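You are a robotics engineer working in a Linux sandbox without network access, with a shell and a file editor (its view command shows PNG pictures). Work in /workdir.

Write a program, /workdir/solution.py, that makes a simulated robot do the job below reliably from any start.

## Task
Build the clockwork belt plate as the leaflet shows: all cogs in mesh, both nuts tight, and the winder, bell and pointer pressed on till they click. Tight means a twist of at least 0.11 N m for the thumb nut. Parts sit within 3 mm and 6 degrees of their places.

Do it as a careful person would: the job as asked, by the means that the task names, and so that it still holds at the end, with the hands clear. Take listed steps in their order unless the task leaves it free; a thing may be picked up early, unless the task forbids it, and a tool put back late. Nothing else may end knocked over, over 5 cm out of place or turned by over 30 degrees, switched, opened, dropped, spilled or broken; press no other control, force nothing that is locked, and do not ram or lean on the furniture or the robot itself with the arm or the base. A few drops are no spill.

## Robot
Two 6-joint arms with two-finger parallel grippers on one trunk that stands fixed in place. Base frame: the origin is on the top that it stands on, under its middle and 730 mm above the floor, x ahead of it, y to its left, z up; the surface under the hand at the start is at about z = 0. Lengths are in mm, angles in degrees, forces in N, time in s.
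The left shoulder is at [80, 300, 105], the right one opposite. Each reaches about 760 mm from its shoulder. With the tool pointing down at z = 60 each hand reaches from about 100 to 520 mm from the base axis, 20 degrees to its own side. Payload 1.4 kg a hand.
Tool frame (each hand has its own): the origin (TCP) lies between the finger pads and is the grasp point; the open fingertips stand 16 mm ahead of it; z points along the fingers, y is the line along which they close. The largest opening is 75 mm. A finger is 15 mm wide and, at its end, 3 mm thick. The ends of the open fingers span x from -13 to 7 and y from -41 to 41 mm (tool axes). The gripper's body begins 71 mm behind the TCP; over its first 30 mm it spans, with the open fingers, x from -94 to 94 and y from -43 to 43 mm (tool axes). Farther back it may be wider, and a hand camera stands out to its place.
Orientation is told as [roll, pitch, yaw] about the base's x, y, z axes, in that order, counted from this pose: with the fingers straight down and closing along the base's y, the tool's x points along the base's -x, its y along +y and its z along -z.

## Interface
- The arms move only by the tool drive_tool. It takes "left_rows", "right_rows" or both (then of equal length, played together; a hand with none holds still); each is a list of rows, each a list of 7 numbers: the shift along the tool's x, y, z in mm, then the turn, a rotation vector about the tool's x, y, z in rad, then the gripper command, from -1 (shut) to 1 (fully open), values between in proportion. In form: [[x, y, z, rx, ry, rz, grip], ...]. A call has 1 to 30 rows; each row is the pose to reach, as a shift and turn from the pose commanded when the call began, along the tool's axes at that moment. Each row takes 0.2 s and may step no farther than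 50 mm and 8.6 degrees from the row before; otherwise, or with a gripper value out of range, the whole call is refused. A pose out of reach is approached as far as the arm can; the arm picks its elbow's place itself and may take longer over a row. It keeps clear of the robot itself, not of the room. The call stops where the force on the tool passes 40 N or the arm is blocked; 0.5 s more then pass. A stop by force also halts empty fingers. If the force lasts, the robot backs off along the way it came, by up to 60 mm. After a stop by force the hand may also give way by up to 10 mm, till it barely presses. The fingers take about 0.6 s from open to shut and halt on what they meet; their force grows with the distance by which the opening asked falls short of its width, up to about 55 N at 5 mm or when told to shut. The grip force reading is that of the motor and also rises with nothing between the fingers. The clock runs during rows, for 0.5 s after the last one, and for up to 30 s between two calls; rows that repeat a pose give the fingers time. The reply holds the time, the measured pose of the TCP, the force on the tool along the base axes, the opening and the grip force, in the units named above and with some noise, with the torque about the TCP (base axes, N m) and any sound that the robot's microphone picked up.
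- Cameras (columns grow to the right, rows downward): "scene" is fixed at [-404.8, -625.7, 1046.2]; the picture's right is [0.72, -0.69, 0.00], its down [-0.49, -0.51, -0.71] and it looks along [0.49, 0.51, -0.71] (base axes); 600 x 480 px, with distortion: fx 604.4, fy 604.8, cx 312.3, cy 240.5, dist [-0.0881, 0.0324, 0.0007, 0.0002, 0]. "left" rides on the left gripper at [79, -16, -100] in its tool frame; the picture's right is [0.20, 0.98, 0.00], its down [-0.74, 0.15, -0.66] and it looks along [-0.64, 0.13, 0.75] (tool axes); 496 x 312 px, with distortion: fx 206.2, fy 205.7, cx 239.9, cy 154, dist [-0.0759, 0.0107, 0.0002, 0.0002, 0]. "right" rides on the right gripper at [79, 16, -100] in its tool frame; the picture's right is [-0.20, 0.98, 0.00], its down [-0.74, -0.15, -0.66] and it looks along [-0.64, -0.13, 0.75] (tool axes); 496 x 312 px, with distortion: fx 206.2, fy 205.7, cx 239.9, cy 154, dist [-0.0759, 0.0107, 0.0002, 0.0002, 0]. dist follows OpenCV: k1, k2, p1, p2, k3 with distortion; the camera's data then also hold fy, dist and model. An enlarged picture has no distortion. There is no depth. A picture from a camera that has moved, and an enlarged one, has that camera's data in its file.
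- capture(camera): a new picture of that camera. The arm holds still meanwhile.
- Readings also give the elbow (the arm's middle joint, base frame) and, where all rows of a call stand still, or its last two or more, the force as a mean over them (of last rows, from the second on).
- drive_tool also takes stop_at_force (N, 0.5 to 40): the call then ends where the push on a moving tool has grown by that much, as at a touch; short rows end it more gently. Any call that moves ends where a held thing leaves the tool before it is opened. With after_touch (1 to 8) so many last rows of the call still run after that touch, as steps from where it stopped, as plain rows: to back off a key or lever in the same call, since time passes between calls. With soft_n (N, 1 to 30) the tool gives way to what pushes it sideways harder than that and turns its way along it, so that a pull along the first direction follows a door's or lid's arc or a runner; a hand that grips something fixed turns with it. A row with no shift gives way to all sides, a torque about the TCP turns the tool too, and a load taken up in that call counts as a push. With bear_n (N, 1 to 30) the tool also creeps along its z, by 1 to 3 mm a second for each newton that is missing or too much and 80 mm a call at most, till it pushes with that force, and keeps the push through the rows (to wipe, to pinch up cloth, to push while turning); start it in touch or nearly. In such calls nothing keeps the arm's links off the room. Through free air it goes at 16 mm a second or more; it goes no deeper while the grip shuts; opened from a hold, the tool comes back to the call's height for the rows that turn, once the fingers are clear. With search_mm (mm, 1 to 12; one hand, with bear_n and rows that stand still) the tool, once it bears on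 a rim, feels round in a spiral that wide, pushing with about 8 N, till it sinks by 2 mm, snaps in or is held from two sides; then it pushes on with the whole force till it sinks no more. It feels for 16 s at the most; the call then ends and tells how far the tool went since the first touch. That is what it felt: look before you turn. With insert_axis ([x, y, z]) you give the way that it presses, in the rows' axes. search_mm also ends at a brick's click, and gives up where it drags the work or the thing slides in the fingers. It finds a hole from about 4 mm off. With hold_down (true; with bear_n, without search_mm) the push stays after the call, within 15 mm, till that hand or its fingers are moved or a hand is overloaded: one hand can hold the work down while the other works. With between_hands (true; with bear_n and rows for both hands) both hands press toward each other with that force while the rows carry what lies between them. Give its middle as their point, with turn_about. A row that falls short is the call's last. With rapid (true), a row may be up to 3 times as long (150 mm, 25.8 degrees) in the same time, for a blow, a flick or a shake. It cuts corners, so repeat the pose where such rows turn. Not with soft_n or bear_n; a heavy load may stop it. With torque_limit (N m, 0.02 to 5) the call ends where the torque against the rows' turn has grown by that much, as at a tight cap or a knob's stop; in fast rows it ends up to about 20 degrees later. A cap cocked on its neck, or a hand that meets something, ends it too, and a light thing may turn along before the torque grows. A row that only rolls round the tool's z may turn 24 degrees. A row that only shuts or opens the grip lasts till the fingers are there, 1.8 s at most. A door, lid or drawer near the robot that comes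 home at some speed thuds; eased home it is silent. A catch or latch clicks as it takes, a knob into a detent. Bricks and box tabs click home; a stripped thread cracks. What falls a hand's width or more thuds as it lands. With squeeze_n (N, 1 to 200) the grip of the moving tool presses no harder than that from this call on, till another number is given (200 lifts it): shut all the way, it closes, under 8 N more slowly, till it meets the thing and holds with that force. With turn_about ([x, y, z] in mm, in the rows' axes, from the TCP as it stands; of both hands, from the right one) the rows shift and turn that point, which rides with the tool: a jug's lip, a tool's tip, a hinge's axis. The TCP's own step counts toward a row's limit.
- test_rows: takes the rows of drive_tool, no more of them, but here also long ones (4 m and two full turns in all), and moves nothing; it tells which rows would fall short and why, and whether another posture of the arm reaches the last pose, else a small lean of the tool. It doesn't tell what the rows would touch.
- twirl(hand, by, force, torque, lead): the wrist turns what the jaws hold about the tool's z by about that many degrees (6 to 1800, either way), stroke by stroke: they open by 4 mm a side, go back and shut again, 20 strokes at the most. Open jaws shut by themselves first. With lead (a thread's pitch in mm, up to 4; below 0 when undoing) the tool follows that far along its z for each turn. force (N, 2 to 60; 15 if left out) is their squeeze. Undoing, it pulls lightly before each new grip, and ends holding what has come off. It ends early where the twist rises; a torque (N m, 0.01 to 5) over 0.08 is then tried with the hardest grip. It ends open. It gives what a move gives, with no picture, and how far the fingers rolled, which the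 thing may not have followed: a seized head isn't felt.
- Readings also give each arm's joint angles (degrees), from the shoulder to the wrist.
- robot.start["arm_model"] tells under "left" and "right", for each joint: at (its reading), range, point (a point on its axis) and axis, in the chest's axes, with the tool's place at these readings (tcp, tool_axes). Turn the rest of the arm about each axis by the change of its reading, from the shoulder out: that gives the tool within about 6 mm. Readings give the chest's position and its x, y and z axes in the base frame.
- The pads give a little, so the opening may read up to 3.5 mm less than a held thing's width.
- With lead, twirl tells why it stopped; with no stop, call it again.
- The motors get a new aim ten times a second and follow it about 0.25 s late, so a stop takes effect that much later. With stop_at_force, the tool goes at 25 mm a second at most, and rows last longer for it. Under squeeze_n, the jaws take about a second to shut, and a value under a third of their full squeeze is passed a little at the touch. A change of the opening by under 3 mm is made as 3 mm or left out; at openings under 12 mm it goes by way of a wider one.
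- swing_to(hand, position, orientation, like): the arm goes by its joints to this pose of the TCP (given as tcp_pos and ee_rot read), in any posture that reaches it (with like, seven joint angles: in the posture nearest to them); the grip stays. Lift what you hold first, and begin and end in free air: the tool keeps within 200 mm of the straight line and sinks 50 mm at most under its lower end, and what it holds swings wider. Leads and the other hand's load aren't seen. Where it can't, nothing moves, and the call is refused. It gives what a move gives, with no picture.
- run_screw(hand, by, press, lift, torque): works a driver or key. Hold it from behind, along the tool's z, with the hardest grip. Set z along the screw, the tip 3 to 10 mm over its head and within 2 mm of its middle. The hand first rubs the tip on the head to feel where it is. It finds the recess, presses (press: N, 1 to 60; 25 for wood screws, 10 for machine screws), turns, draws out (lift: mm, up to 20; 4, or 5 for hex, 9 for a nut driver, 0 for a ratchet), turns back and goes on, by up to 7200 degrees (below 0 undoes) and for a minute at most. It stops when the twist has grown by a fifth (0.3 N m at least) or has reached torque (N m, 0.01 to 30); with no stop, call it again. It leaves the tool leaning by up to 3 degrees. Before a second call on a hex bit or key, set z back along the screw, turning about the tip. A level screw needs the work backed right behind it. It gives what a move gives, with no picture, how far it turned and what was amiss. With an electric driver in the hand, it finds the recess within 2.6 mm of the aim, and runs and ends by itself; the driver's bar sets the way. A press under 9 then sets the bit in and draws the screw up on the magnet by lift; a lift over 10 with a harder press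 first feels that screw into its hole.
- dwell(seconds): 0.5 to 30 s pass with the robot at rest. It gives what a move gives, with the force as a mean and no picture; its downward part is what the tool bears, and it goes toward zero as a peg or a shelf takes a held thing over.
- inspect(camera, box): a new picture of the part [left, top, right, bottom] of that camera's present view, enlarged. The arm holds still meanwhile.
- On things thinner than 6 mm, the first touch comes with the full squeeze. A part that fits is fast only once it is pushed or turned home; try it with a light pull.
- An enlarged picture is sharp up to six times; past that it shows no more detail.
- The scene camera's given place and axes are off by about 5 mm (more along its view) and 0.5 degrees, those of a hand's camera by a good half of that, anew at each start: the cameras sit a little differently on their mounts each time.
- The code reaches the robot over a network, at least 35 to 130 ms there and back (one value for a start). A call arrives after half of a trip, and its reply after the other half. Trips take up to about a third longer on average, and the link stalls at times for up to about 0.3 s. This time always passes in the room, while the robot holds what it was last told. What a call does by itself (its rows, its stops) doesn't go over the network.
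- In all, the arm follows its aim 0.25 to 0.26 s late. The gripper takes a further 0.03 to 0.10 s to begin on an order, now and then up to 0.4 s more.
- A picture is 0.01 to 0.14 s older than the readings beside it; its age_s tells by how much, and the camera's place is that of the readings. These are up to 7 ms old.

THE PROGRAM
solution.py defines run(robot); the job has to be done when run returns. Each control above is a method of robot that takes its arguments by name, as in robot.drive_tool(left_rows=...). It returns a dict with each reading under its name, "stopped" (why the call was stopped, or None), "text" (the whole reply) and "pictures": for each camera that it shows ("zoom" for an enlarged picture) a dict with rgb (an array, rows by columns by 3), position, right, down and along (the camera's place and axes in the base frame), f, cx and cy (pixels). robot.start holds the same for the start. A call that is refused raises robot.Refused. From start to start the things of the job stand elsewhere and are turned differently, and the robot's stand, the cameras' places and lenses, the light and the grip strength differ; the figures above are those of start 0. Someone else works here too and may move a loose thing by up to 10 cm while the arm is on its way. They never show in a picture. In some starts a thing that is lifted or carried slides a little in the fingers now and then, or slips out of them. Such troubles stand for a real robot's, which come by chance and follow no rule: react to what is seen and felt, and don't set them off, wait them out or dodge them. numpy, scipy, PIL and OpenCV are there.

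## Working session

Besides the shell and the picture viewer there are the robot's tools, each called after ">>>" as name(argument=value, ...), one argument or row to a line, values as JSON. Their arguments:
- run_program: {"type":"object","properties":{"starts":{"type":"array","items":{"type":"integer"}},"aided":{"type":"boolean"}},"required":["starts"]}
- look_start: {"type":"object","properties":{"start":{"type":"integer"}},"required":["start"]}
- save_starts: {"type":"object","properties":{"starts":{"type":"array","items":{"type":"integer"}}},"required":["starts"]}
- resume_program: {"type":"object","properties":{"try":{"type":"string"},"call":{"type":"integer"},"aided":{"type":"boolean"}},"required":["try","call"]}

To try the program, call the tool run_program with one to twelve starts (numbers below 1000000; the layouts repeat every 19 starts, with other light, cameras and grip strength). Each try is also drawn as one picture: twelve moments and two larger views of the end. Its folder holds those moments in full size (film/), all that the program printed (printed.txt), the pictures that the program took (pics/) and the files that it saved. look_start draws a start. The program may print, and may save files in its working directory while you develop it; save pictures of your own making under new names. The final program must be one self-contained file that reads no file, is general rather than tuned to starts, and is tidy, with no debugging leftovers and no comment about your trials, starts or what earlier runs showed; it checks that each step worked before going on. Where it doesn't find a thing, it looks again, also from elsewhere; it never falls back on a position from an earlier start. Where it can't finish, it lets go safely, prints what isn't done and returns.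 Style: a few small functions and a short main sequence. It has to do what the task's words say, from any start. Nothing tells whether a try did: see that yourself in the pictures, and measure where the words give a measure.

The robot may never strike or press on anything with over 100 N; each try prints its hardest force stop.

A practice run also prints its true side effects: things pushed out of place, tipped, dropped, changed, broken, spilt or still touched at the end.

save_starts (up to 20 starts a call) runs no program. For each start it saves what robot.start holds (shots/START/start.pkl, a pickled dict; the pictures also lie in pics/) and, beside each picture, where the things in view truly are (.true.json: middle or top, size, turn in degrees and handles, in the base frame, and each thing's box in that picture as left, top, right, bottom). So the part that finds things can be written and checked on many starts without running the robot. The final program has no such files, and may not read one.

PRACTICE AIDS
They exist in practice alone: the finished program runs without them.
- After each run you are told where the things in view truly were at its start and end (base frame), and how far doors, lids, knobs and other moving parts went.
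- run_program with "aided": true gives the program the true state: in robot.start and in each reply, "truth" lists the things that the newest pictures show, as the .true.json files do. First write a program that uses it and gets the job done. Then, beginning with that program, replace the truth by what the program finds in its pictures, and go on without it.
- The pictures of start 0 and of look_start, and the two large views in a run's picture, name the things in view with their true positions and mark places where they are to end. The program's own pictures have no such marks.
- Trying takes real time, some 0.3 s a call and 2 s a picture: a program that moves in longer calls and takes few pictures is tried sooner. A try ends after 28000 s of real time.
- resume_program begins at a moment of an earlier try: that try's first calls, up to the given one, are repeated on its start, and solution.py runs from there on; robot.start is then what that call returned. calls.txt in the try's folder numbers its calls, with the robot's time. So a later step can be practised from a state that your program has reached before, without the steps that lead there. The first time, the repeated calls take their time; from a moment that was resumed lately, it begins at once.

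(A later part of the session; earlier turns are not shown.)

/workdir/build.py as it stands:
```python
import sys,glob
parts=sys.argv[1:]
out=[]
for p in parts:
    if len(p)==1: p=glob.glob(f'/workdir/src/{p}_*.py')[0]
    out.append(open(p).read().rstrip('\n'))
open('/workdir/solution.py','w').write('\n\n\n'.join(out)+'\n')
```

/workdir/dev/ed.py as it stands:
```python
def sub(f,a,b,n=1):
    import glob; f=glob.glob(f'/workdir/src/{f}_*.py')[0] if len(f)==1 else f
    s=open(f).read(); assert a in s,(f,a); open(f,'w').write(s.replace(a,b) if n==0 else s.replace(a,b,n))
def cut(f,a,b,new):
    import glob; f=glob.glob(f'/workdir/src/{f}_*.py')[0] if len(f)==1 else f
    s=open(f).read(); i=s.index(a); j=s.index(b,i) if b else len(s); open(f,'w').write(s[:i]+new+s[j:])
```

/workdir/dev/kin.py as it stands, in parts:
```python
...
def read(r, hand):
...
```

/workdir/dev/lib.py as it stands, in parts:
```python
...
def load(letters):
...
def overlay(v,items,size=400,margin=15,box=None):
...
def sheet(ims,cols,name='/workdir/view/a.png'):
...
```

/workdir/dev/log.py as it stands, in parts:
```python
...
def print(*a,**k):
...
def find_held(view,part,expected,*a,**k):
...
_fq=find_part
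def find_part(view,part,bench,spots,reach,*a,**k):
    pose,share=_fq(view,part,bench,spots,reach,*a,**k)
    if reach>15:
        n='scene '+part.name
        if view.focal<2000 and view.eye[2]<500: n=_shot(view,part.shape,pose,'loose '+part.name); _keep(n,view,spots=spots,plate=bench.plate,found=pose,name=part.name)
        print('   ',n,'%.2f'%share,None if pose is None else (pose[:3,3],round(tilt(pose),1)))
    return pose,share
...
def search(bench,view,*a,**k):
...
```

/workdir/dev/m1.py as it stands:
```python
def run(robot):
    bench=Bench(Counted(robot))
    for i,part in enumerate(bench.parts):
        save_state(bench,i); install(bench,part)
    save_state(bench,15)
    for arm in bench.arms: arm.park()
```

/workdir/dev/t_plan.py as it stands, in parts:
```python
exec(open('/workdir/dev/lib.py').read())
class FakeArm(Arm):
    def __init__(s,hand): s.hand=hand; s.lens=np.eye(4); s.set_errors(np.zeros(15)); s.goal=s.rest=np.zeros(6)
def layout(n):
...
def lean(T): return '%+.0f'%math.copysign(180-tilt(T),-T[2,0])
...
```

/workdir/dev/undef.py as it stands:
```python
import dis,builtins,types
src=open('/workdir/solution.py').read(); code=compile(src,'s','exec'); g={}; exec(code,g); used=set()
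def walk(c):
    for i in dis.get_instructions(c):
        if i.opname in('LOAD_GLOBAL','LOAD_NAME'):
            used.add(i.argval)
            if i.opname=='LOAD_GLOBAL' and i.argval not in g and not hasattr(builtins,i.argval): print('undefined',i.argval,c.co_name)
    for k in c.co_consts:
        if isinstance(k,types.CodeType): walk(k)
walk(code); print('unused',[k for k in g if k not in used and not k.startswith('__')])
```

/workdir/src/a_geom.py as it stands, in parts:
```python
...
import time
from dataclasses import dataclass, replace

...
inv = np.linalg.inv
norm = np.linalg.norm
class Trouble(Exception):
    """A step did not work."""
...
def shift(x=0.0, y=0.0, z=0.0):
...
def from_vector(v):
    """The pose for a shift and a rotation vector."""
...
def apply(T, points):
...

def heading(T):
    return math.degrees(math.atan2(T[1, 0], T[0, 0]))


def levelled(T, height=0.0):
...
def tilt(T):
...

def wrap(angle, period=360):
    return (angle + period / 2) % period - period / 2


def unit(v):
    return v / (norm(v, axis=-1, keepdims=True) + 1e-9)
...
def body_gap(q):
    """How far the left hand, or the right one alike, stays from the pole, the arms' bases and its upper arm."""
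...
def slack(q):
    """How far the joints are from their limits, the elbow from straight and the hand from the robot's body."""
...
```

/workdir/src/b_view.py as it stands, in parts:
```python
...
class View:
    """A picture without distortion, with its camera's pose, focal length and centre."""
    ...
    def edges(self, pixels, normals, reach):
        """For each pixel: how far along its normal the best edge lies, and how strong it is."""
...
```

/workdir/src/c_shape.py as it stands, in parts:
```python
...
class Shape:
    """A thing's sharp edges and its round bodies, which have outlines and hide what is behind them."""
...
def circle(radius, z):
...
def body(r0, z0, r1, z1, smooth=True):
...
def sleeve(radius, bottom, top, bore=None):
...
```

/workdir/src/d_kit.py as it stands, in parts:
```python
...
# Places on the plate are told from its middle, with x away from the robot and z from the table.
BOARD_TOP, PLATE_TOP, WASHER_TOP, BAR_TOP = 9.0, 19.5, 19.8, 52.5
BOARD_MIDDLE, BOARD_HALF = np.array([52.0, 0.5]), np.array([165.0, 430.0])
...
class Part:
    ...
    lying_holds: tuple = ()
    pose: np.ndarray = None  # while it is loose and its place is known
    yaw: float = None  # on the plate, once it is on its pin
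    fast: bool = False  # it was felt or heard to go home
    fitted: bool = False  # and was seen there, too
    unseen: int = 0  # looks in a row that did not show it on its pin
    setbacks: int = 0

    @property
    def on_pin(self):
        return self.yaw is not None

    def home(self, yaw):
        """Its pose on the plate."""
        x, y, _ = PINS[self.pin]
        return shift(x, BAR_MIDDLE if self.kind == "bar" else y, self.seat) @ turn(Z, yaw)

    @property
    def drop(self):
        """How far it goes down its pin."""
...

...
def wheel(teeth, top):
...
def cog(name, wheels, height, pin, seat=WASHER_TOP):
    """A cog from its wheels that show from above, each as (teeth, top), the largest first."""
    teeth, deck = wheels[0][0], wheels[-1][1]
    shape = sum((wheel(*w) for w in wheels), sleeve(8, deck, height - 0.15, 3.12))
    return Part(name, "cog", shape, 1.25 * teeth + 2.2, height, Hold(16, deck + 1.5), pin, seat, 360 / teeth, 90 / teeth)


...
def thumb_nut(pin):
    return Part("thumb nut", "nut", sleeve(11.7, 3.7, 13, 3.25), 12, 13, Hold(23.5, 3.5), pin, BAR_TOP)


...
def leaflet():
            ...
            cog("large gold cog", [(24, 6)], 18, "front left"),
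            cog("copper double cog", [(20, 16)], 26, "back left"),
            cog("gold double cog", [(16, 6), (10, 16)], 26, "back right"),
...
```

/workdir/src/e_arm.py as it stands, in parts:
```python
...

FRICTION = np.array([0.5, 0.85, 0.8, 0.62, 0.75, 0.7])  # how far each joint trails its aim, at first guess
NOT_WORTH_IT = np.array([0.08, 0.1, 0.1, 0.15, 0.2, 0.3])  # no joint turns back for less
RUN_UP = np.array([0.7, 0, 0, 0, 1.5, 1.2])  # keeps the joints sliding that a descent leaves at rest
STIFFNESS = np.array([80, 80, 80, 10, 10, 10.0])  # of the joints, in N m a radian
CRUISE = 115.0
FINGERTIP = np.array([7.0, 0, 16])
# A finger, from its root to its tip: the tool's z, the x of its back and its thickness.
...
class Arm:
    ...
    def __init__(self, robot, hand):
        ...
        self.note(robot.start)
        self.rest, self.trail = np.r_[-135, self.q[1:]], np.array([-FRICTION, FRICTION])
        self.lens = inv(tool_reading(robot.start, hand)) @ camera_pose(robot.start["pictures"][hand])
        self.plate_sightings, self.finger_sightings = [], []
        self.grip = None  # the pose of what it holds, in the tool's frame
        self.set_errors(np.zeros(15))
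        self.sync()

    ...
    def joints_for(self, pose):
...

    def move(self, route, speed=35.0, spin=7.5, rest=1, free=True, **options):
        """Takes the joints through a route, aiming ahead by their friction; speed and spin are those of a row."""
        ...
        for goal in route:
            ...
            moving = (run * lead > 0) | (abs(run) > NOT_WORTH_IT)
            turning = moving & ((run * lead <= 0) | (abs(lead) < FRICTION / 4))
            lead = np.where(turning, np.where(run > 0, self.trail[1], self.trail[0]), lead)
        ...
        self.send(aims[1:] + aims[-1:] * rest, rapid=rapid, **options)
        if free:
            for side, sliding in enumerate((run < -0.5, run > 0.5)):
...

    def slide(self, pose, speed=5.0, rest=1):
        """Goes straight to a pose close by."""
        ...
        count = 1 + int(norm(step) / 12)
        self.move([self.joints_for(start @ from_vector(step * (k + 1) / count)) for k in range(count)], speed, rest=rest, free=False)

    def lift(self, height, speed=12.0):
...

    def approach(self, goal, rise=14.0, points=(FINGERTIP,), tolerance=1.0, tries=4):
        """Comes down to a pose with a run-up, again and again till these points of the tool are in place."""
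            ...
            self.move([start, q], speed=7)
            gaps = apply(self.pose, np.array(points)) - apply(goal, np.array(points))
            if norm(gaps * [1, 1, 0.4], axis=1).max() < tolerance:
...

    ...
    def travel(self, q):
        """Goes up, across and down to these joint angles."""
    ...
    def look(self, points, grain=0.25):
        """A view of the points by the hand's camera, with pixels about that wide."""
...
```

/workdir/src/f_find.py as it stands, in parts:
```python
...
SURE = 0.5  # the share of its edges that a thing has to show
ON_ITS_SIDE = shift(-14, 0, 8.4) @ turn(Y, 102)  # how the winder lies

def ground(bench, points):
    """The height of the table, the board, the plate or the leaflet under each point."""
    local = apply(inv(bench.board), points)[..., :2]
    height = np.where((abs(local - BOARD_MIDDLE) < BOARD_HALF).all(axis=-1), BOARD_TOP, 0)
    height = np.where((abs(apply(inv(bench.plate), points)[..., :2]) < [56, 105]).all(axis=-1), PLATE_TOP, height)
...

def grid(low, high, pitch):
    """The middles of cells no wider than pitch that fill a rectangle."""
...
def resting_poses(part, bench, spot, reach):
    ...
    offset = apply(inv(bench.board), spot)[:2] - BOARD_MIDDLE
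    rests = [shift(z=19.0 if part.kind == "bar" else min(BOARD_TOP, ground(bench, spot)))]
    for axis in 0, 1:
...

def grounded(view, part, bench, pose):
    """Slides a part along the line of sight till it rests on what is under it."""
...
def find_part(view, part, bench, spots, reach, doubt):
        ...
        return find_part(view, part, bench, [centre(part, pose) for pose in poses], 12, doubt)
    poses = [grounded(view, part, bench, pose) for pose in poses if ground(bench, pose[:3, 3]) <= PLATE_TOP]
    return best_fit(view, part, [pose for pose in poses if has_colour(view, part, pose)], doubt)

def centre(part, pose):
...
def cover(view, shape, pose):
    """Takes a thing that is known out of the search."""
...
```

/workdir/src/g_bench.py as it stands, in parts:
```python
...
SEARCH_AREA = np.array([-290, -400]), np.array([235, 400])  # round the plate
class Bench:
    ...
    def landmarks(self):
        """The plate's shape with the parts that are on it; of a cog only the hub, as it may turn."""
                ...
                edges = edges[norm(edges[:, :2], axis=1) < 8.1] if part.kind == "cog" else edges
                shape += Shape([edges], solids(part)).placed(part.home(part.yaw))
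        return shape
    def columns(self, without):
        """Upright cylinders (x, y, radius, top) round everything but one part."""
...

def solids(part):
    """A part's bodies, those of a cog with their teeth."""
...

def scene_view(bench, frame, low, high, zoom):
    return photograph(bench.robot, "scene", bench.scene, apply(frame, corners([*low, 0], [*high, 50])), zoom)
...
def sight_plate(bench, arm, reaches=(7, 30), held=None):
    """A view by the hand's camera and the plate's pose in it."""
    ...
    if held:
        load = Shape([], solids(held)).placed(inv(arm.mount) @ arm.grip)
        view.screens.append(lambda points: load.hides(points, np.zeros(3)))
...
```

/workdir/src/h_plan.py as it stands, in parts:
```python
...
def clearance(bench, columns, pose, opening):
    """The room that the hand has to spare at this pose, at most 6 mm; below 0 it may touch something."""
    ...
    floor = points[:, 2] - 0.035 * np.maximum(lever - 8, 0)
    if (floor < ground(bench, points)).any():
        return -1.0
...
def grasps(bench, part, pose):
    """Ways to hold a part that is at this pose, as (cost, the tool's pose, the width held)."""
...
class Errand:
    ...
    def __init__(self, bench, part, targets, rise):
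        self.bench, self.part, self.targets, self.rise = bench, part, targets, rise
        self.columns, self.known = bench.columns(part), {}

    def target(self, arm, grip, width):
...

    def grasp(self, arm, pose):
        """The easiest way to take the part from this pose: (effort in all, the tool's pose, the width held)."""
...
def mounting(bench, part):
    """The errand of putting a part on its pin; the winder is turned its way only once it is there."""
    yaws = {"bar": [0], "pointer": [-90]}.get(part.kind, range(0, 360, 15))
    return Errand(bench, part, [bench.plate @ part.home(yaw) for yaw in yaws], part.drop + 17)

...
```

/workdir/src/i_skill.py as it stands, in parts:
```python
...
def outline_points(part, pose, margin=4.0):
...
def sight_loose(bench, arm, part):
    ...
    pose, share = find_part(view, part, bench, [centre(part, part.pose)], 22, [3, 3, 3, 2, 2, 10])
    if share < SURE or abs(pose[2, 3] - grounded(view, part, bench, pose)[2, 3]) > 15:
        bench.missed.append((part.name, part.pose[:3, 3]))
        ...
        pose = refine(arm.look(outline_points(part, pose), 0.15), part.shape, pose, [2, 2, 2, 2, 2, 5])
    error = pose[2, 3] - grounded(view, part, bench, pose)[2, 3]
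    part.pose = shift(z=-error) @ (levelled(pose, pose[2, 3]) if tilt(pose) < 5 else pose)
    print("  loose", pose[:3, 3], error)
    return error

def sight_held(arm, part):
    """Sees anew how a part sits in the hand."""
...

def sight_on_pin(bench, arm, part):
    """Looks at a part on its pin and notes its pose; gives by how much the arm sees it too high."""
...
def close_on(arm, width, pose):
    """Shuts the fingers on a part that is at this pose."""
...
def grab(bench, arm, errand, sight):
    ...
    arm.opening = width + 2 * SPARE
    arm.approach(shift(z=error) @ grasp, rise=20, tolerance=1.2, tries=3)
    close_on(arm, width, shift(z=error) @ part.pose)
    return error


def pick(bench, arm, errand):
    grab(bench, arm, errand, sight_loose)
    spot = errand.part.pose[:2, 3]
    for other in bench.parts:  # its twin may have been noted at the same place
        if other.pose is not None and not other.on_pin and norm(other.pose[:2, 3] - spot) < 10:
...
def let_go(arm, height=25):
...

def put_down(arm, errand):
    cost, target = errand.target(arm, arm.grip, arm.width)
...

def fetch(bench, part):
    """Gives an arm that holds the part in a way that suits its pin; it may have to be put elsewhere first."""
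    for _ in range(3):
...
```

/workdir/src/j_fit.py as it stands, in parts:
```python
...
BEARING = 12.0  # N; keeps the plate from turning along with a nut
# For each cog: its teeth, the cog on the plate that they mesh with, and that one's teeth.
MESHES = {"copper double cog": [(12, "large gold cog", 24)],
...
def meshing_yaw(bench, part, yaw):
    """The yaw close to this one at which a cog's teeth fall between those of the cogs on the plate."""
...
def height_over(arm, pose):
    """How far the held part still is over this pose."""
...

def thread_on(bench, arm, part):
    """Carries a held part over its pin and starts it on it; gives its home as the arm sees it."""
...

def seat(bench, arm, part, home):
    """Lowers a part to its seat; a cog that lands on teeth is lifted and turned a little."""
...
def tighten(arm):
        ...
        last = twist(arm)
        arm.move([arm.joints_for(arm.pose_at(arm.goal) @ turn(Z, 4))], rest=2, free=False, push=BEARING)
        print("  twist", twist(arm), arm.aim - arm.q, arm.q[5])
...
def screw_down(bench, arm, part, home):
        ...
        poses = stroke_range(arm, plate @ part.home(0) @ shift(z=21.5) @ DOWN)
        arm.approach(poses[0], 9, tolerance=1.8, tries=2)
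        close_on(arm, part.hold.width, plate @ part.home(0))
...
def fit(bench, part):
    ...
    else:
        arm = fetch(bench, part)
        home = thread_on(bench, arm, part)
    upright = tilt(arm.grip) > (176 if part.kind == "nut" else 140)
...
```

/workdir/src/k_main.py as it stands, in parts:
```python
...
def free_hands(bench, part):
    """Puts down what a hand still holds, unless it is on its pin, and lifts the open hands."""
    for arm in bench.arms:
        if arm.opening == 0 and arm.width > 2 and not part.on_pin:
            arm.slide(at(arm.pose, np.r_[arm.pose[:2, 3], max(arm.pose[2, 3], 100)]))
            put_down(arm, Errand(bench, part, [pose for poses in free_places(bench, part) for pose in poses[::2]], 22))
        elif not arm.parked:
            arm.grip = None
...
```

```bash
cd /workdir; cp -r src src_old2; cat > /tmp/e1.py <<'EOF'
exec(open('/workdir/dev/ed.py').read())
# ---- arm
sub('e','''FRICTION = np.array([0.5, 0.85, 0.8, 0.62, 0.75, 0.7])  # how far each joint trails its aim, at first guess
''','''# How far each joint trails its aim as it turns down and up its scale, at first guess.
TRAIL = np.array([[-0.45, -1.4, -0.8, -0.7, -0.75, -0.65], [0.45, 0.9, 0.8, 0.75, 0.75, 0.65]])
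SURE_RUN = np.array([0.5, 2.6, 0.8, 0.8, 0.5, 0.5])  # a shorter run may leave a joint stuck
''')
sub('e','np.array([-FRICTION, FRICTION])','TRAIL.copy()')
sub('e','(abs(lead) < FRICTION / 4)','(abs(lead) < TRAIL[1] / 4)')
sub('e','rest=1, free=True, **options','rest=1, learn=0.3, **options')
cut('e','        if free:','    def slide','''        for side, sliding in enumerate((run < -SURE_RUN, run > SURE_RUN)):
            self.trail[side] += learn * sliding * np.clip(self.aim - self.q - self.trail[side], -0.7, 0.7)

''')
sub('e','''        self.move([self.joints_for(start @ from_vector(step * (k + 1) / count)) for k in range(count)], speed, rest=rest, free=False)
''','''        route = [self.joints_for(start @ from_vector(step * (k + 1) / count)) for k in range(count)]
        self.move(route, speed, rest=rest, learn=0)
''')
cut('e','    def approach','            gaps = apply(self.pose','''    def approach(self, goal, points=(FINGERTIP,), tolerance=1.0, tries=4):
        """Comes down to a pose with a run-up, again and again till these points of the tool are in place."""
        q = self.joints_for(goal)
        start = self.joints_for(shift(z=RISE) @ goal) - RUN_UP
        for _ in range(tries):
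            self.move([start, q], speed=7, learn=np.array([0.5, 0.85, 0.5, 0.4, 0.4, 0.4]))
            print("   gap", apply(self.pose, np.array(points)) - apply(goal, np.array(points)), self.q - q, q - start)
''')
sub('e','CRUISE = 115.0\n','CRUISE, RISE = 115.0, 19.0\n')
sub('j','free=False','learn=0',0)
sub('j','arm.approach(poses[0], 9, tolerance=1.8, tries=2)','arm.approach(poses[0], tolerance=1.8, tries=2)')
sub('i','arm.approach(shift(z=error) @ grasp, rise=20, tolerance=1.2, tries=3)','arm.approach(shift(z=error) @ grasp, tolerance=1.2)')
# ---- geometry
sub('a','''def heading(T):''','''def along_sight(eye, T, rise):
    """The pose T, slid along the line of sight till it is that much higher."""
    ray = T[:3, 3] - eye
    return shift(*ray * rise / ray[2]) @ T


def heading(T):''')
sub('a','''def wrap(angle, period=360):
    return (angle + period / 2) % period - period / 2


''','')
sub('a','from dataclasses import dataclass, replace','from dataclasses import dataclass')
sub('e','''    @property
    def width(self):''','''    @property
    def eye(self):
        return apply(self.pose, self.mount[:3, 3])

    @property
    def width(self):''')
# ---- sight_held
cut('i','def sight_held','def sight_on_pin','''def sight_held(arm, part, felt=False):
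    """Sees anew how a part sits in the hand; its distance from the camera stays if that has been felt."""
    expected = arm.pose @ arm.grip
    view = arm.look(outline_points(part, expected), 0.3 if part.kind == "bar" else max(0.12, part.radius / 120))
    pose, share = find_held(view, part, expected, pitch_axis=arm.pose[:3, 1])
    if share < SURE - 0.1:
        raise Trouble(f"the {part.name} is not seen in the hand")
    ray = unit(expected[:3, 3] - view.eye)
    arm.grip = inv(arm.pose) @ shift(*felt * ray * (ray @ (expected - pose)[:3, 3])) @ pose


''')
# ---- errand
sub('h','''        self.columns, self.known = bench.columns(part), {}
''','''        self.columns, self.known, self.planned = bench.columns(part), {}, targets[0]
''')
sub('h','''    def grasp(self, arm, pose):''','''    def destination(self, arm):
        """The target that suits the part as it is held now, or else the one that was planned."""
        cost, target = self.target(arm, arm.grip, arm.width)
        return target if cost < math.inf else self.planned

    def grasp(self, arm, pose):''')
sub('h','part.drop + 17)','part.drop + 3 + RISE)')
sub('i','''    close_on(arm, width, shift(z=error) @ part.pose)
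''','''    errand.planned = errand.target(arm, inv(grasp) @ part.pose, width)[1]
    close_on(arm, width, shift(z=error) @ part.pose)
''')
sub('i','''    spot = errand.part.pose[:2, 3]
''','''    arm.source, spot = arm.pose, errand.part.pose[:2, 3]
''')
sub('e','''        self.grip = None  # the pose of what it holds, in the tool's frame
''','''        self.grip = None  # the pose of what it holds, in the tool's frame
        self.source = None  # the tool's pose where it took that
''')
cut('i','def put_down','def fetch','''def put_down(arm, part, goal):
    """Sets the held part down with the tool at this pose."""
    arm.travel(arm.joints_for(shift(z=20) @ goal))
    arm.slide(shift(z=-6) @ goal)
    part.pose = goal @ arm.grip
    let_go(arm)


''')
sub('i','''    """Gives an arm that holds the part in a way that suits its pin; it may have to be put elsewhere first."""''','''    """Takes a part in a way that suits its pin, by way of another place if need be; gives the arm and the yaw."""''')
sub('i','''            pick(bench, arm, errand)
            return arm
''','''            pick(bench, arm, errand)
            return arm, heading(inv(bench.plate) @ errand.destination(arm))
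''')
sub('i','        put_down(arm, errand)','        put_down(arm, part, errand.destination(arm) @ inv(arm.grip))')
sub('j','''        arm = fetch(bench, part)
        home = thread_on(bench, arm, part)''','''        arm, yaw = fetch(bench, part)
        home = thread_on(bench, arm, part, yaw)''')
cut('j','def thread_on','def seat','''def sink(arm, part, home, reach):
    """Lowers the held part onto its pin from close above; gives how far it went down past the pin's top."""
    goal = shift(z=part.drop) @ home @ inv(arm.grip)
    holes = [apply(arm.grip, y * Y) for y in ((-76, 76) if part.kind == "bar" else (0,))]
    arm.approach(shift(z=3.5) @ goal, holes, *((1.5, 2) if reach < 9 else (0.7, 4)))
    arm.slide(shift(z=-reach) @ goal, speed=3)
    print("  depth", reach, part.drop - height_over(arm, home), (arm.pose @ arm.grip - home)[:2, 3])
    return part.drop - height_over(arm, home)


def thread_on(bench, arm, part, yaw):
    """Carries a held part over its pin and starts it on it; gives its home as the arm sees it."""
    yaw = meshing_yaw(bench, part, yaw)
    arm.travel(arm.joints_for(shift(z=part.drop + 10) @ bench.plate @ part.home(yaw) @ inv(arm.grip)))
    for number, offset in enumerate(OFFSETS):
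        before, probing = arm.grip, offset == PROBE
        sight_held(arm, part, felt=not probing)
        view, plate = sight_plate(bench, arm, held=part)
        bench.plate = levelled(plate)
        yaw = meshing_yaw(bench, part, yaw + heading(inv(before) @ arm.grip) * (part.kind == "cog"))
        home = plate @ part.home(yaw)
        sight = unit((home - view.pose)[:3, 3] * [1, 1, 0])
        home = shift(*offset @ np.array([sight, np.cross(Z, sight)])) @ home
        depth = sink(arm, part, home, 6.5 if probing else 9)
        if probing:
            arm.grip = inv(arm.pose) @ along_sight(arm.eye, arm.pose @ arm.grip, np.clip(depth - GIVE, -4, 4))
        elif depth > (3.4 if part.kind == "nut" else 5.5):
            part.yaw, part.pose = yaw, bench.plate @ part.home(yaw)
            return home
        arm.lift(19)
    raise Trouble(f"the {part.name} does not go on its pin")


''')
sub('j','''# For each cog:''','''GIVE = 1.0  # by so much the arm yields, unread, to a light touch
# A camera tells depth badly, so a part first feels the pin's top beside its hole. Then it is tried at these
# offsets, along and across the line of sight.
PROBE = 0, 4
OFFSETS = PROBE, (0, 0), (1.5, 0), (-1.5, 0), PROBE, (0, 0), (0, 1.5), (0, -1.5), (3, 0), (-3, 0)
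# For each cog:''')
sub('j','for number, offset in enumerate(OFFSETS):','for offset in OFFSETS:')
cut('k','        if arm.opening == 0 and','        elif not arm.parked','''        if arm.opening == 0 and arm.width > 2 and not part.on_pin:
            put_down(arm, part, arm.source)
''')
sub('k','"""Puts down what a hand still holds,','"""Puts back what a hand still holds,')
EOF
python3 /tmp/e1.py; python3 build.py src/*.py dev/log.py dev/m1.py; python3 dev/undef.py
```

```text
unused ['load_state', 'truth', 'run']
```

```bash
cd /workdir; cat > /tmp/e2.py <<'EOF'
exec(open('/workdir/dev/ed.py').read())
sub('j','part.drop + 10) @ bench.plate','part.drop + 12) @ bench.plate')
sub('f','''def ground(bench, points):
    """The height of the table, the board, the plate or the leaflet under each point."""''','''def ground(bench, points, margin=0.0):
    """The height of the table, the board, the plate or the leaflet under each point."""''')
sub('f','< BOARD_HALF).all(axis=-1), BOARD_TOP, 0)','< BOARD_HALF + margin).all(axis=-1), BOARD_TOP, 0)')
cut('f','def grounded','def find_part','''def afloat(bench, part, pose):
    """How far a part at this pose is over what it should rest on; the board's edge is only roughly known."""
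    if part.kind == "bar" and pose[2, 3] > BAR_STAND - 5:
        return pose[2, 3] - BAR_STAND
    points = apply(pose, part.hull)
    return np.clip(0, *((points[:, 2] - ground(bench, points, margin)).min() for margin in (5, -5)))


''')
sub('f','''    poses = [grounded(view, part, bench, pose) for pose in poses if ground(bench, pose[:3, 3]) <= PLATE_TOP]
''','''    poses = [along_sight(view.eye, pose, -afloat(bench, part, pose)) for pose in poses
             if ground(bench, pose[:3, 3]) <= PLATE_TOP]
''')
sub('f','shift(z=19.0 if part.kind','shift(z=BAR_STAND if part.kind')
sub('d','BOARD_TOP, PLATE_TOP, WASHER_TOP, BAR_TOP = 9.0, 19.5, 19.8, 52.5','BOARD_TOP, BAR_STAND, PLATE_TOP, WASHER_TOP, BAR_TOP = 9.0, 19.0, 19.5, 19.8, 52.5')
sub('i','abs(pose[2, 3] - grounded(view, part, bench, pose)[2, 3]) > 15','abs(afloat(bench, part, pose)) > 15')
sub('i','''    error = pose[2, 3] - grounded(view, part, bench, pose)[2, 3]
    part.pose = shift(z=-error) @ (levelled(pose, pose[2, 3]) if tilt(pose) < 5 else pose)
''','''    pose = levelled(pose, pose[2, 3]) if tilt(pose) < 5 else pose
    error = afloat(bench, part, pose)
    part.pose = shift(z=-error) @ pose
''')
cut('g','def solids','def scene_view','')
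sub('d','''    def home(self, yaw):''','''    @functools.cached_property
    def solids(self):
        """Its bodies, those of a cog with their teeth."""
        teeth = 5.2 * (self.kind == "cog")
        return [(frame, r0 + teeth * (not smooth), r1 + teeth * (not smooth), height, smooth)
                for frame, r0, r1, height, smooth in self.shape.bodies]

    @functools.cached_property
    def hull(self):
        """Points on which it may rest."""
        rims = [apply(frame, circle(radius, z)[::2, :3]) for frame, r0, r1, height, _ in self.solids
                for radius, z in ((r0, 0), (r1, height))]
        return np.vstack([self.shape.edges[::3, :3], *rims])

    def home(self, yaw):''')
sub('g','solids(part)','part.solids',0); sub('g','solids(held)','held.solids')
sub('d','''    """A cog from its wheels that show from above, each as (teeth, top), the largest first."""
    teeth, deck = wheels[0][0], wheels[-1][1]
''','''    """A cog from its wheels, each as (teeth, top), the largest first."""
    teeth, deck = wheels[0][0], max(top for _, top in wheels)
''')
sub('d','[(20, 16)], 26','[(20, 16), (12, 6)], 26')
sub('h','if (floor < ground(bench, points)).any():','if (floor < ground(bench, points, 2)).any():')
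EOF
python3 /tmp/e2.py; grep -n "gold double cog" src/*.py; cat dev/t_find.py | head -50
```

```text
src/d_kit.py:145:            cog("gold double cog", [(16, 6), (10, 16)], 26, "back right"),
src/f_find.py:72:        if part.name == "gold double cog":  # its two wheels line up only twice in a turn
src/j_fit.py:12:          "middle silver cog": [(16, "copper double cog", 20), (16, "gold double cog", 10)],
src/j_fit.py:13:          "single copper cog": [(20, "gold double cog", 16)],
src/j_fit.py:28:    if part.name == "gold double cog":  # leaves room for the cog that goes between it and the copper one
from lib import *
import lib
for run in sys.argv[1:]:
    d=pickle.load(open(f'../runs/{run}/log.pkl','rb')); v=View(cv2.imread(f'../runs/{run}/mosaic.png')[:,:,::-1].copy(),d['pose'],d['focal'],d['centre'])
    t=time.time(); sh=plate_shape()
    plate,share=find_plate(v,sh,[shift(*s) for s in grid([220,-330],[400,330],95)],50,range(-8,9,2),[10,10,.1,.3,.3,3])
    print(run,to_vector(plate),'%.2f %.1fs'%(share,time.time()-t)); cover(v,sh,plate)
    spots=[apply(plate,s) for s in grid([-290,-390],[235,390],90)]; ims=[]
    for p in sorted(leaflet(),key=lambda p:-len(p.shape.edges)):
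        t=time.time(); T,share=find_part(v,p,plate,spots,48,[3,3,.5,3,3,10])
        if T is None: print(p.name,'none'); continue
        tr=[x for x in d['truth'] if x['name']==p.name]
        c=apply(T,np.array([0,0,p.height/2]))
        e=min([c-x['centre'] for x in tr],key=norm) if tr else None
        print('%-18s %.2f'%(p.name,share),T[:3,3],'tilt %.0f'%tilt(T),e,'%.1fs'%(time.time()-t))
        ims.append(label(overlay(v,[(p.shape,T)],200),'%.2f'%share))
        if share>SURE: cover(v,p.shape,T)
    sheet(ims,8)
```

```bash
cd /workdir; cat > /tmp/e3.py <<'EOF'
exec(open('/workdir/dev/ed.py').read())
sub('d','''    shape = sum((wheel(*w) for w in wheels), sleeve(8, deck, height - 0.15, 3.12))
''','''    shape = sleeve(8, deck, height - 0.15, 3.12)
    for count, top in wheels:  # the teeth of a wheel under the largest one don't show
        shape += wheel(count, top) if top >= wheels[0][1] else Shape([], wheel(count, top).bodies)
''')
EOF
python3 /tmp/e3.py; cat > dev/t_search.py <<'EOF'
exec(open('/workdir/dev/t_plan.py').read().split("if __name__")[0])
def loadview(f):
    d=pickle.load(open(f,'rb')); return View(cv2.imdecode(d['png'],1),d['pose'],d['focal'],d['centre']),d
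if __name__=='__main__':
  for run in sys.argv[1:]:
    n=int(run.split('start')[1]); v,d=loadview(f'/workdir/runs/{run}/mosaic.pkl'); tb=layout(n%19)
    b=layout(n%19); b.plate=b.board=d['plate']
    for p in b.parts: p.pose=None
    t=time.time(); cover(v,b.landmarks(),b.plate)
    search(b,v,b.parts,[apply(b.board,s) for s in grid(*SEARCH_AREA,90)])
    out=[]
    for p in b.parts:
        tr=[q for q in tb.parts if q.name==p.name and q.pose is not None]
        if p.pose is None: out.append(p.name+' NONE'); continue
        e=min([norm((centre(p,p.pose)-centre(q,q.pose))[:2]) for q in tr] or [999])
        if p.kind=='winder': e=min([norm((centre(p,p.pose)-apply(q.pose@inv(ON_ITS_SIDE),0*Z))[:2]) for q in tr] or [999])
        if e>7 or tilt(p.pose)%102>5 and tilt(p.pose)<97: out.append('%s e%.0f z%.0f t%.0f'%(p.name,e,p.pose[2,3],tilt(p.pose)))
    print(run,'%.0fs'%(time.time()-t),out,flush=True)
EOF
(python3 dev/t_search.py 023_start0 023_start1 023_start3 023_start7 & python3 dev/t_search.py 023_start10 023_start14 023_start16 023_start18; wait)
```

```text
023_start10 41s ['copper double cog e3 z6 t20']
023_start0 41s ['cream collar e7 z9 t1', 'middle silver cog e7 z-0 t1', 'black pillar e7 z8 t0', 'black pillar e8 z8 t1', 'thumb nut e10 z-4 t0', 'thumb nut e11 z5 t0', 'butterfly winder e999 z18 t102']
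023_start1 37s ['cream collar e12 z9 t1', 'gold double cog e10 z8 t1', 'middle silver cog e10 z9 t2', 'single copper cog e11 z9 t0', 'black pillar e11 z8 t0', 'bridge bar e7 z19 t1', 'thumb nut e12 z5 t1', 'silver bell e8 z9 t0', 'red pointer e13 z9 t1']
023_start14 39s ['butterfly winder e3 z6 t73']
023_start16 37s ['cream collar e10 z9 t0', 'large gold cog e10 z10 t1', 'copper double cog e11 z11 t4', 'gold double cog e10 z9 t1', 'middle silver cog e10 z9 t2', 'single copper cog e10 z9 t1', 'small silver cog e10 z9 t1', 'black pillar e10 z9 t0', 'black pillar e10 z9 t0', 'bridge bar e10 z19 t1', 'thumb nut e12 z5 t9', 'thumb nut e11 z6 t1', 'butterfly winder e10 z18 t102', 'silver bell e10 z10 t0', 'red pointer e11 z9 t2']
023_start3 39s ['large gold cog e1 z12 t15', 'gold double cog e1 z5 t15', 'red pointer e8 z9 t0']
023_start18 38s ['cream collar e8 z9 t0', 'large gold cog e9 z10 t0', 'copper double cog e419 z9 t2', 'gold double cog e8 z8 t1', 'middle silver cog e7 z12 t2', 'single copper cog e410 z10 t2', 'small silver cog e8 z9 t1', 'black pillar e9 z9 t0', 'black pillar e9 z9 t0', 'bridge bar e8 z19 t0', 'thumb nut e10 z5 t1', 'thumb nut e8 z5 t1', 'butterfly winder e9 z18 t103', 'silver bell e8 z9 t1', 'red pointer e14 z9 t1']
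023_start7 43s ['cream collar e9 z9 t1', 'large gold cog e999 z9 t0', 'copper double cog NONE', 'gold double cog e10 z8 t1', 'middle silver cog e10 z9 t1', 'single copper cog e8 z9 t0', 'small silver cog e14 z9 t0', 'black pillar e10 z-1 t2', 'black pillar e15 z8 t2', 'bridge bar e12 z19 t0', 'thumb nut e14 z5 t0', 'thumb nut NONE', 'butterfly winder e15 z18 t102', 'silver bell e8 z10 t0']
```

```bash
cd /workdir; (python3 dev/t_plan.py 0 1 2 3 4 5 6 7 8 > /tmp/p1 & python3 dev/t_plan.py 9 10 11 12 13 14 15 16 17 18 >/tmp/p2; wait); cat /tmp/p1 /tmp/p2
```

```text
0 3s col l7, cog r8, cog r12, cog l6, cog l5, cog l4, cog r4, pil l5, pil l9, bar l13, nut l7, nut r8, bel l5, poi r9
1 4s col l6, cog r8, cog r12, cog l6, cog l6, cog l4, cog r5, pil l5, pil r6, bar l13, nut l6, nut r8, win r18, bel l5, poi r9
2 4s col l6, cog l4, cog l5, cog l4, cog l4, cog l6, cog l4, pil l5, pil l5, bar l15, nut l6, nut l7, win l18, bel l5, poi l10
3 10s col l5, cog l6, cog l6, cog l5, cog l4, cog l4, cog r8, pil l5, pil r9, bar l13, nut l6, nut l7, win linf relay r10 + l20, bel l4, poi r7
4 3s col l6, cog r8, cog r13, cog l6, cog l5, cog l4, cog r5, pil l5, pil r6, bar l13, nut l7, nut r14, win l24, bel l5, poi r10
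5 11s col l6, cog l17, cog l4, cog l4, cog l6, cog l4, cog l4, pil l9, pil r10, bar l13, nut l6, nut r14, win linf relay r6 + l24, bel l4, poi r6
6 11s col l8, cog r5, cog r6, cog l8, cog r5, cog l8, cog r5, pil l6, pil r5, bar r15, nut r11, win linf relay r10 + r19, bel r10, poi r8
7 10s col l6, cog l4, cog l4, cog l5, cog l4, cog l5, pil l5, pil r12, bar l14, nut l4, nut l4, win linf relay r9 + l20, bel l4, poi l7
8 11s col r8, cog r8, cog l6, cog l8, cog l5, cog l4, cog r5, pil l5, pil r7, bar l13, nut l4, nut r10, win linf relay r4 + r19, bel l5, poi r11
9 10s col l5, cog l6, cog l4, cog l4, cog l4, cog l4, cog r6, pil l6, pil l6, bar l13, nut l6, nut l9, win linf relay r9 + l20, bel l4, poi l12
10 16s col l8, cog l17, cog l4, cog l4, cog linf FAIL , cog l4, cog r7, pil l5, pil l6, bar l13, nut l11, nut r14, win linf relay l7 + l20, bel l6, poi l8
11 10s col l9, cog l4, cog l6, cog l5, cog l5, cog r4, pil l5, pil r9, bar l13, nut l4, nut r8, win linf relay r8 + l19, bel l5, poi r6
12 3s col l7, cog r8, cog r13, cog l8, cog l5, cog l4, cog r4, pil l5, pil l9, bar l13, nut l6, nut r9, win r22, bel l7, poi r12
13 10s col l12, cog r4, cog r4, cog r4, cog r4, cog r12, cog r4, pil r6, pil r5, bar r14, nut r9, nut r8, win linf relay r6 + l22, bel r6, poi r9
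14 38s col l7, cog l5, cog r17, cog l5, cog l5, cog l4, cog r6, pil l5, pil r9, bar l13, nut l4, nut r10, win linf FAIL , bel l6, poi r6
15 4s col r9, cog r5, cog r6, cog l8, cog r5, cog l8, cog r4, pil r9, pil r6, bar r15, nut l7, nut r4, win r27, bel l7, poi r8
16 10s col r12, cog r8, cog l5, cog l6, cog l5, cog l5, cog r4, pil l6, pil l8, bar l13, nut l4, nut r7, win linf relay r7 + l19, bel l5, poi r9
17 10s col r9, cog r8, cog l8, cog l6, cog l5, cog l4, cog r5, pil l9, pil r6, bar l13, nut l5, nut r7, win linf relay l7 + r23, bel l5, poi r16
18 3s col r10, cog r12, cog l6, cog l5, cog l5, cog l4, cog r6, pil l6, pil l6, bar l13, nut l5, nut r10, win r24, bel l5, poi r6
```

```bash
cd /workdir; cat > /tmp/t.py <<'EOF'
exec(open('/workdir/dev/t_search.py').read().split("if __name__")[0])
b=layout(10)
print(b.plate[:3,3],[(p.name,p.pose[:3,3]) for p in b.parts if p.kind in('cog','collar')])
v,d=loadview('/workdir/runs/023_start18/mosaic.pkl'); b=layout(18); b.plate=b.board=d['plate']
ims=[]
for i in 2,5:
    for j in 2,5:
        T,s=find_part(v,b.parts[j],b,[b.parts[i].pose[:3,3]+[3,8,0]],14,[3,3,1,3,3,10]); print(b.parts[i].name,'as',b.parts[j].name,s,T[:3,3],tilt(T))
        ims.append(overlay(v,[(b.parts[j].shape,T)],300))
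sheet(ims,4)
EOF
python3 /tmp/t.py; ls runs/0*/v*nut*jpg | head -20; grep -h "scene.*copper" runs/023_start18/log.txt
```

```text
runs/015_start9/v001_loose_thumb_nut.jpg
runs/016_start9/v023_loose_thumb_nut.jpg
runs/016_start9/v024_held_thumb_nut.jpg
runs/016_start9/v025_held_thumb_nut.jpg
runs/016_start9/v027_held_thumb_nut.jpg
runs/016_start9/v028_held_thumb_nut.jpg
runs/016_start9/v029_held_thumb_nut.jpg
runs/016_start9/v030_held_thumb_nut.jpg
runs/017_start9/v001_held_thumb_nut.jpg
runs/017_start9/v002_held_thumb_nut.jpg
runs/017_start9/v003_held_thumb_nut.jpg
runs/017_start9/v004_held_thumb_nut.jpg
runs/017_start9/v005_held_thumb_nut.jpg
runs/017_start9/v006_held_thumb_nut.jpg
runs/017_start9/v007_held_thumb_nut.jpg
runs/018_start9/v001_held_thumb_nut.jpg
runs/018_start9/v002_held_thumb_nut.jpg
runs/018_start9/v003_held_thumb_nut.jpg
runs/018_start9/v004_held_thumb_nut.jpg
runs/018_start9/v005_held_thumb_nut.jpg
    scene copper double cog 0.94 (array([229.39, -93.66,   9.11]), 0.7)
    scene copper double cog 0.90 (array([454.  , 252.58,   8.72]), 1.7)Traceback (most recent call last):
  File "/tmp/t.py", line 1, in <module>
    exec(open('/workdir/dev/t_search.py').read().split("if __name__")[0])
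    ~~~~^^^^^^^^^^^^^^^^^^^^^^^^^^^^^^^^^^^^^^^^^^^^^^^^^^^^^^^^^^^^^^^^^
  File "<string>", line 1
    exec(open('/workdir/dev/t_plan.py').read().split("
                                                     ^
SyntaxError: unterminated string literal (detected at line 1)
```

View /workdir/view/a.png

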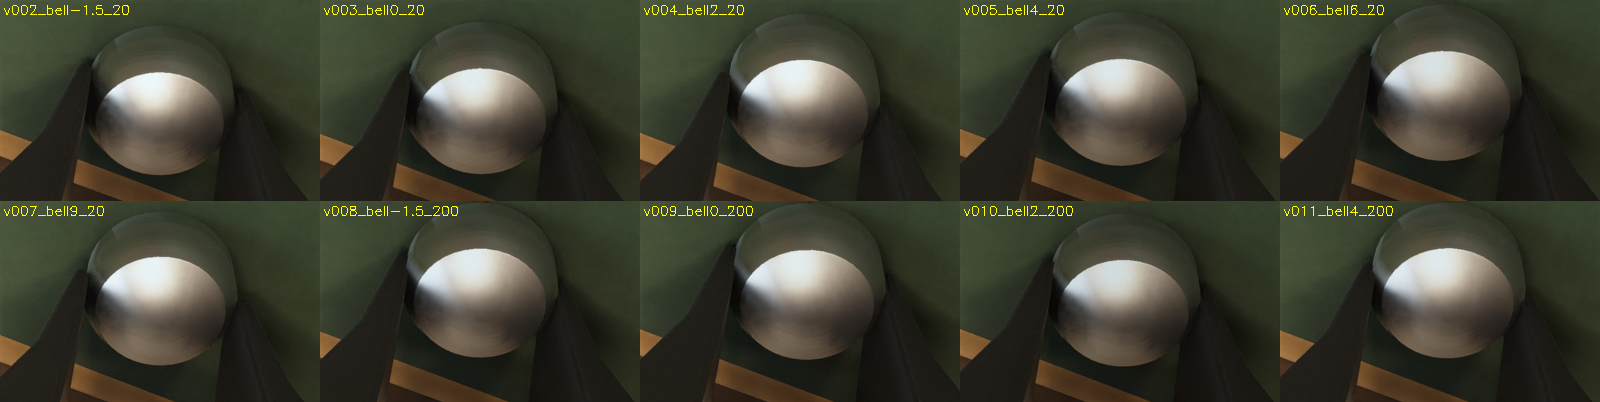

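```bash
cd /workdir; python3 - <<'EOF'
s=open('dev/t_plan.py').read(); i=s.index('class FakeArm'); j=s.index("if __name__")
open('dev/lib.py','a').write(s[i:j]+'''def loadview(f):
    d=pickle.load(open(f,'rb')); return View(cv2.imdecode(d['png'],1),d['pose'],d['focal'],d['centre']),d
''')
open('dev/t_plan.py','w').write(s[:i]+s[j:])
s=open('dev/t_search.py').read(); open('dev/t_search.py','w').write("exec(open('/workdir/dev/lib.py').read())\n"+s[s.index("if __name__=="):].replace('e>7','e>17'))
EOF
sed -i "1s#.*#exec(open('/workdir/dev/lib.py').read())#" /tmp/t.py; python3 /tmp/t.py;  python3 - <<'EOF'
import cv2,numpy as np
a=cv2.imread('/workdir/view/a.png'); 
ims=[cv2.resize(cv2.imread('/workdir/runs/016_start9/'+f),(480,300)) for f in ('v023_loose_thumb_nut.jpg','v025_held_thumb_nut.jpg')]
cv2.imwrite('/workdir/view/a.png',np.hstack([a]+ims))
EOF
```

```text
[318.1 149.5   0. ] [('cream collar', array([497., 157.,   9.])), ('large gold cog', array([ 414., -159.,    9.])), ('copper double cog', array([193., -41.,   9.])), ('gold double cog', array([345., 315.,   9.])), ('middle silver cog', array([146., 215.,   0.])), ('single copper cog', array([361., 449.,   9.])), ('small silver cog', array([378., -76.,   9.]))]
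copper double cog as copper double cog 0.9358291 [229.38 -93.69   9.09] 0.7998410943543632
copper double cog as single copper cog 0.93713677 [230.77 -94.61   9.93] 1.3480283260126185
single copper cog as copper double cog 0.89460593 [454.1  252.73   8.63] 0.9583348874380974
single copper cog as single copper cog 0.8965955 [457.47 255.27   9.19] 0.12800809001192115
```

View /workdir/view/a.png

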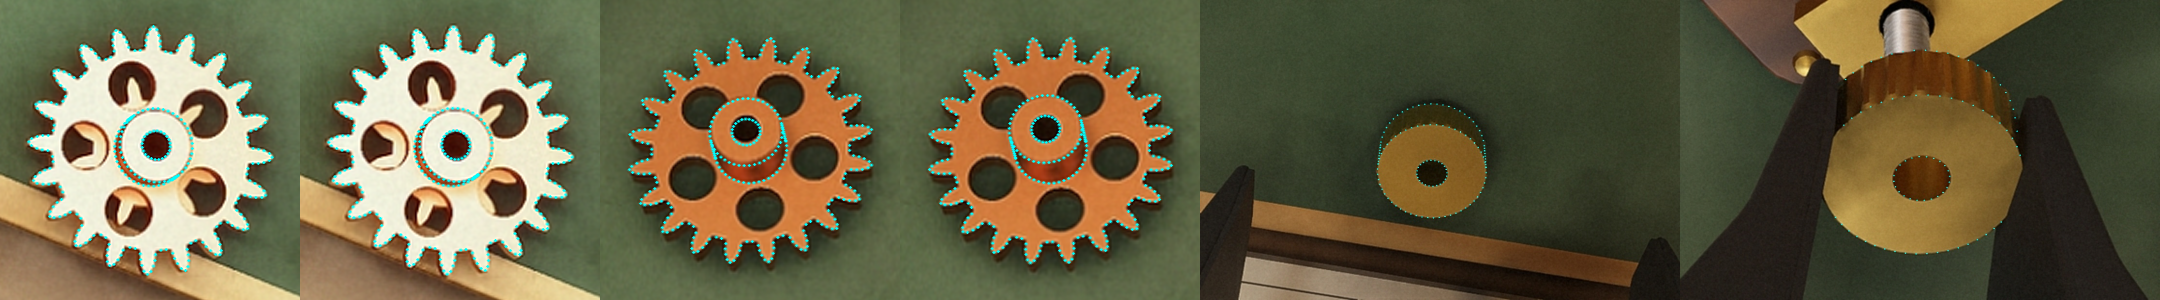

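```bash
cd /workdir; cat > /tmp/e4.py <<'EOF'
exec(open('/workdir/dev/ed.py').read())
sub('d','''    return Part("thumb nut", "nut", sleeve(11.7, 3.7, 13, 3.25), 12,''','''    shape = sleeve(11.7, 3.7, 13, 3.25) + Shape([], [body(7, 0, 7, 3.7, smooth=False)])
    return Part("thumb nut", "nut", shape, 12,''')
EOF
python3 /tmp/e4.py; cat > /tmp/t.py <<'EOF'
exec(open('/workdir/dev/lib.py').read())
b=layout(10); p=b.parts[4]; e=mounting(b,p)
for a in b.arms:
  for c,g,w in grasps(b,p,p.pose):
    q=a.joints_for(g); q2=a.joints_for(shift(z=22)@g)
    if slack(q)>0 and slack(q2)>0: print(a.hand,lean(g),q,'%.1f %.1f gap %.0f cl %.1f'%(slack(q),slack(q2),body_gap(q),clearance(b,e.columns,g,w+12)),e.target(a,inv(g)@p.pose,w)[0])
EOF
python3 /tmp/t.py | head -40; python3 -c "
import json
for t in json.load(open('/workdir/shots/10/pics/000_scene.true.json'))['things']:
    if 'silver' in t['name']: print(t)"
```

```text
left +0 [ 59.87 -25.09 147.41  57.68  90.   -46.13] 1.3 1.3 gap -5 cl 6.0 0.11012018249263453
left +8 [ 51.93 -32.04 149.54  57.79  83.53 -53.8 ] 0.6 1.0 gap -7 cl 6.0 0.3108400552438002
left -8 [ 65.96 -17.26 144.61  58.79  95.14 -39.77] 1.7 1.7 gap -4 cl 6.0 1.6974809655498855
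left -16 [ 70.58  -8.94 141.56  60.53  99.19 -34.36] 2.0 2.0 gap -3 cl 6.0 2.9579036099838345
left -8 [ 61.04 -14.34 142.63  58.65  93.99 -29.72] 0.3 1.8 gap -8 cl 6.0 1.697480965549886
left -16 [ 64.4   -5.63 138.85  61.16  97.09 -25.71] 2.3 2.3 gap -2 cl 6.0 2.957903609983834
left -16 [ 58.08  -3.29 136.8   61.75  94.87 -17.27] 1.0 2.1 gap -6 cl 6.0 2.9579036099838336
left -16 [ 45.24  -1.34 135.02  62.32  90.21  -0.73] 1.0 2.0 gap -6 cl 6.0 2.9579036099838345
left -16 [ 38.8   -1.7  135.36  62.21  87.86   7.5 ] 2.7 2.7 gap -1 cl 6.0 2.9579036099838336
left -8 [ 34.4  -11.97 140.91  58.66  87.48  18.23] 2.0 2.0 gap -3 cl 6.0 1.6974809655498848
left -16 [ 32.39  -2.97 136.52  61.83  85.54  15.78] 2.6 2.6 gap -1 cl 6.0 2.957903609983834
left +0 [ 33.42 -22.69 146.09  56.6   90.    32.42] 1.3 1.3 gap -5 cl 6.0 0.1101201824926336
left +8 [ 39.13 -31.39 149.3   55.77  94.93  37.86] 0.8 0.8 gap -7 cl 6.0 0.31084005524379943
left -8 [ 29.2  -13.91 142.32  58.65  86.23  27.96] 1.8 1.8 gap -3 cl 6.0 1.6974809655498855
left -16 [ 26.05  -5.15 138.44  61.27  83.3   24.19] 2.4 2.4 gap -2 cl 6.0 2.9579036099838354
left +0 [ 30.02 -24.68 147.19  57.49  90.    44.02] 1.3 1.3 gap -5 cl 6.0 0.11012018249263339
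left +8 [ 37.63 -31.94 149.5   57.45  96.26  51.35] 0.9 0.9 gap -6 cl 6.0 0.31084005524379954
left -8 [ 24.22 -16.68 144.23  58.75  85.06  37.95] 1.7 1.7 gap -4 cl 6.0 1.697480965549886
left -16 [ 19.84  -8.28 141.03  60.64  81.17  32.8 ] 2.1 2.1 gap -3 cl 6.0 2.9579036099838327
left +0 [ 27.09 -27.21 148.5   58.71  90.    56.09] 0.5 1.3 gap -8 cl 6.0 0.11012018249263361
left -8 [ 19.61 -20.31 146.51  59.1   84.01  48.33] 1.5 1.5 gap -4 cl 6.0 1.6974809655498841
left -16 [ 13.83 -12.43 144.18  60.12  79.2   41.7 ] 1.7 1.7 gap -4 cl 6.0 2.957903609983834
left -8 [ 70.49 -21.04 146.95  59.2   96.17 -50.24] 1.5 1.5 gap -5 cl 6.0 1.6974809655498853
left -16 [ 76.54 -13.28 144.79  60.05 101.13 -43.33] 1.7 1.7 gap -4 cl 6.0 2.9579036099838345
{'name': 'middle silver cog', 'centre': [146.0, 215.0, 8.0], 'size': [44.0, 44.0, 16.0], 'yaw': -106.0, 'tilt': 0, 'foot_top_z': [0.0, 16.0], 'box': [230, 278, 250, 296]}
{'name': 'small silver cog', 'centre': [378.0, -76.0, 18.0], 'size': [34.0, 34.0, 18.0], 'yaw': -41.0, 'tilt': 0, 'foot_top_z': [9.0, 27.0], 'box': [407, 299, 424, 314]}
{'name': 'silver bell', 'centre': [498.0, 348.0, 18.0], 'size': [34.0, 34.0, 18.0], 'yaw': -71.0, 'tilt': 0, 'foot_top_z': [9.0, 27.0]}
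```

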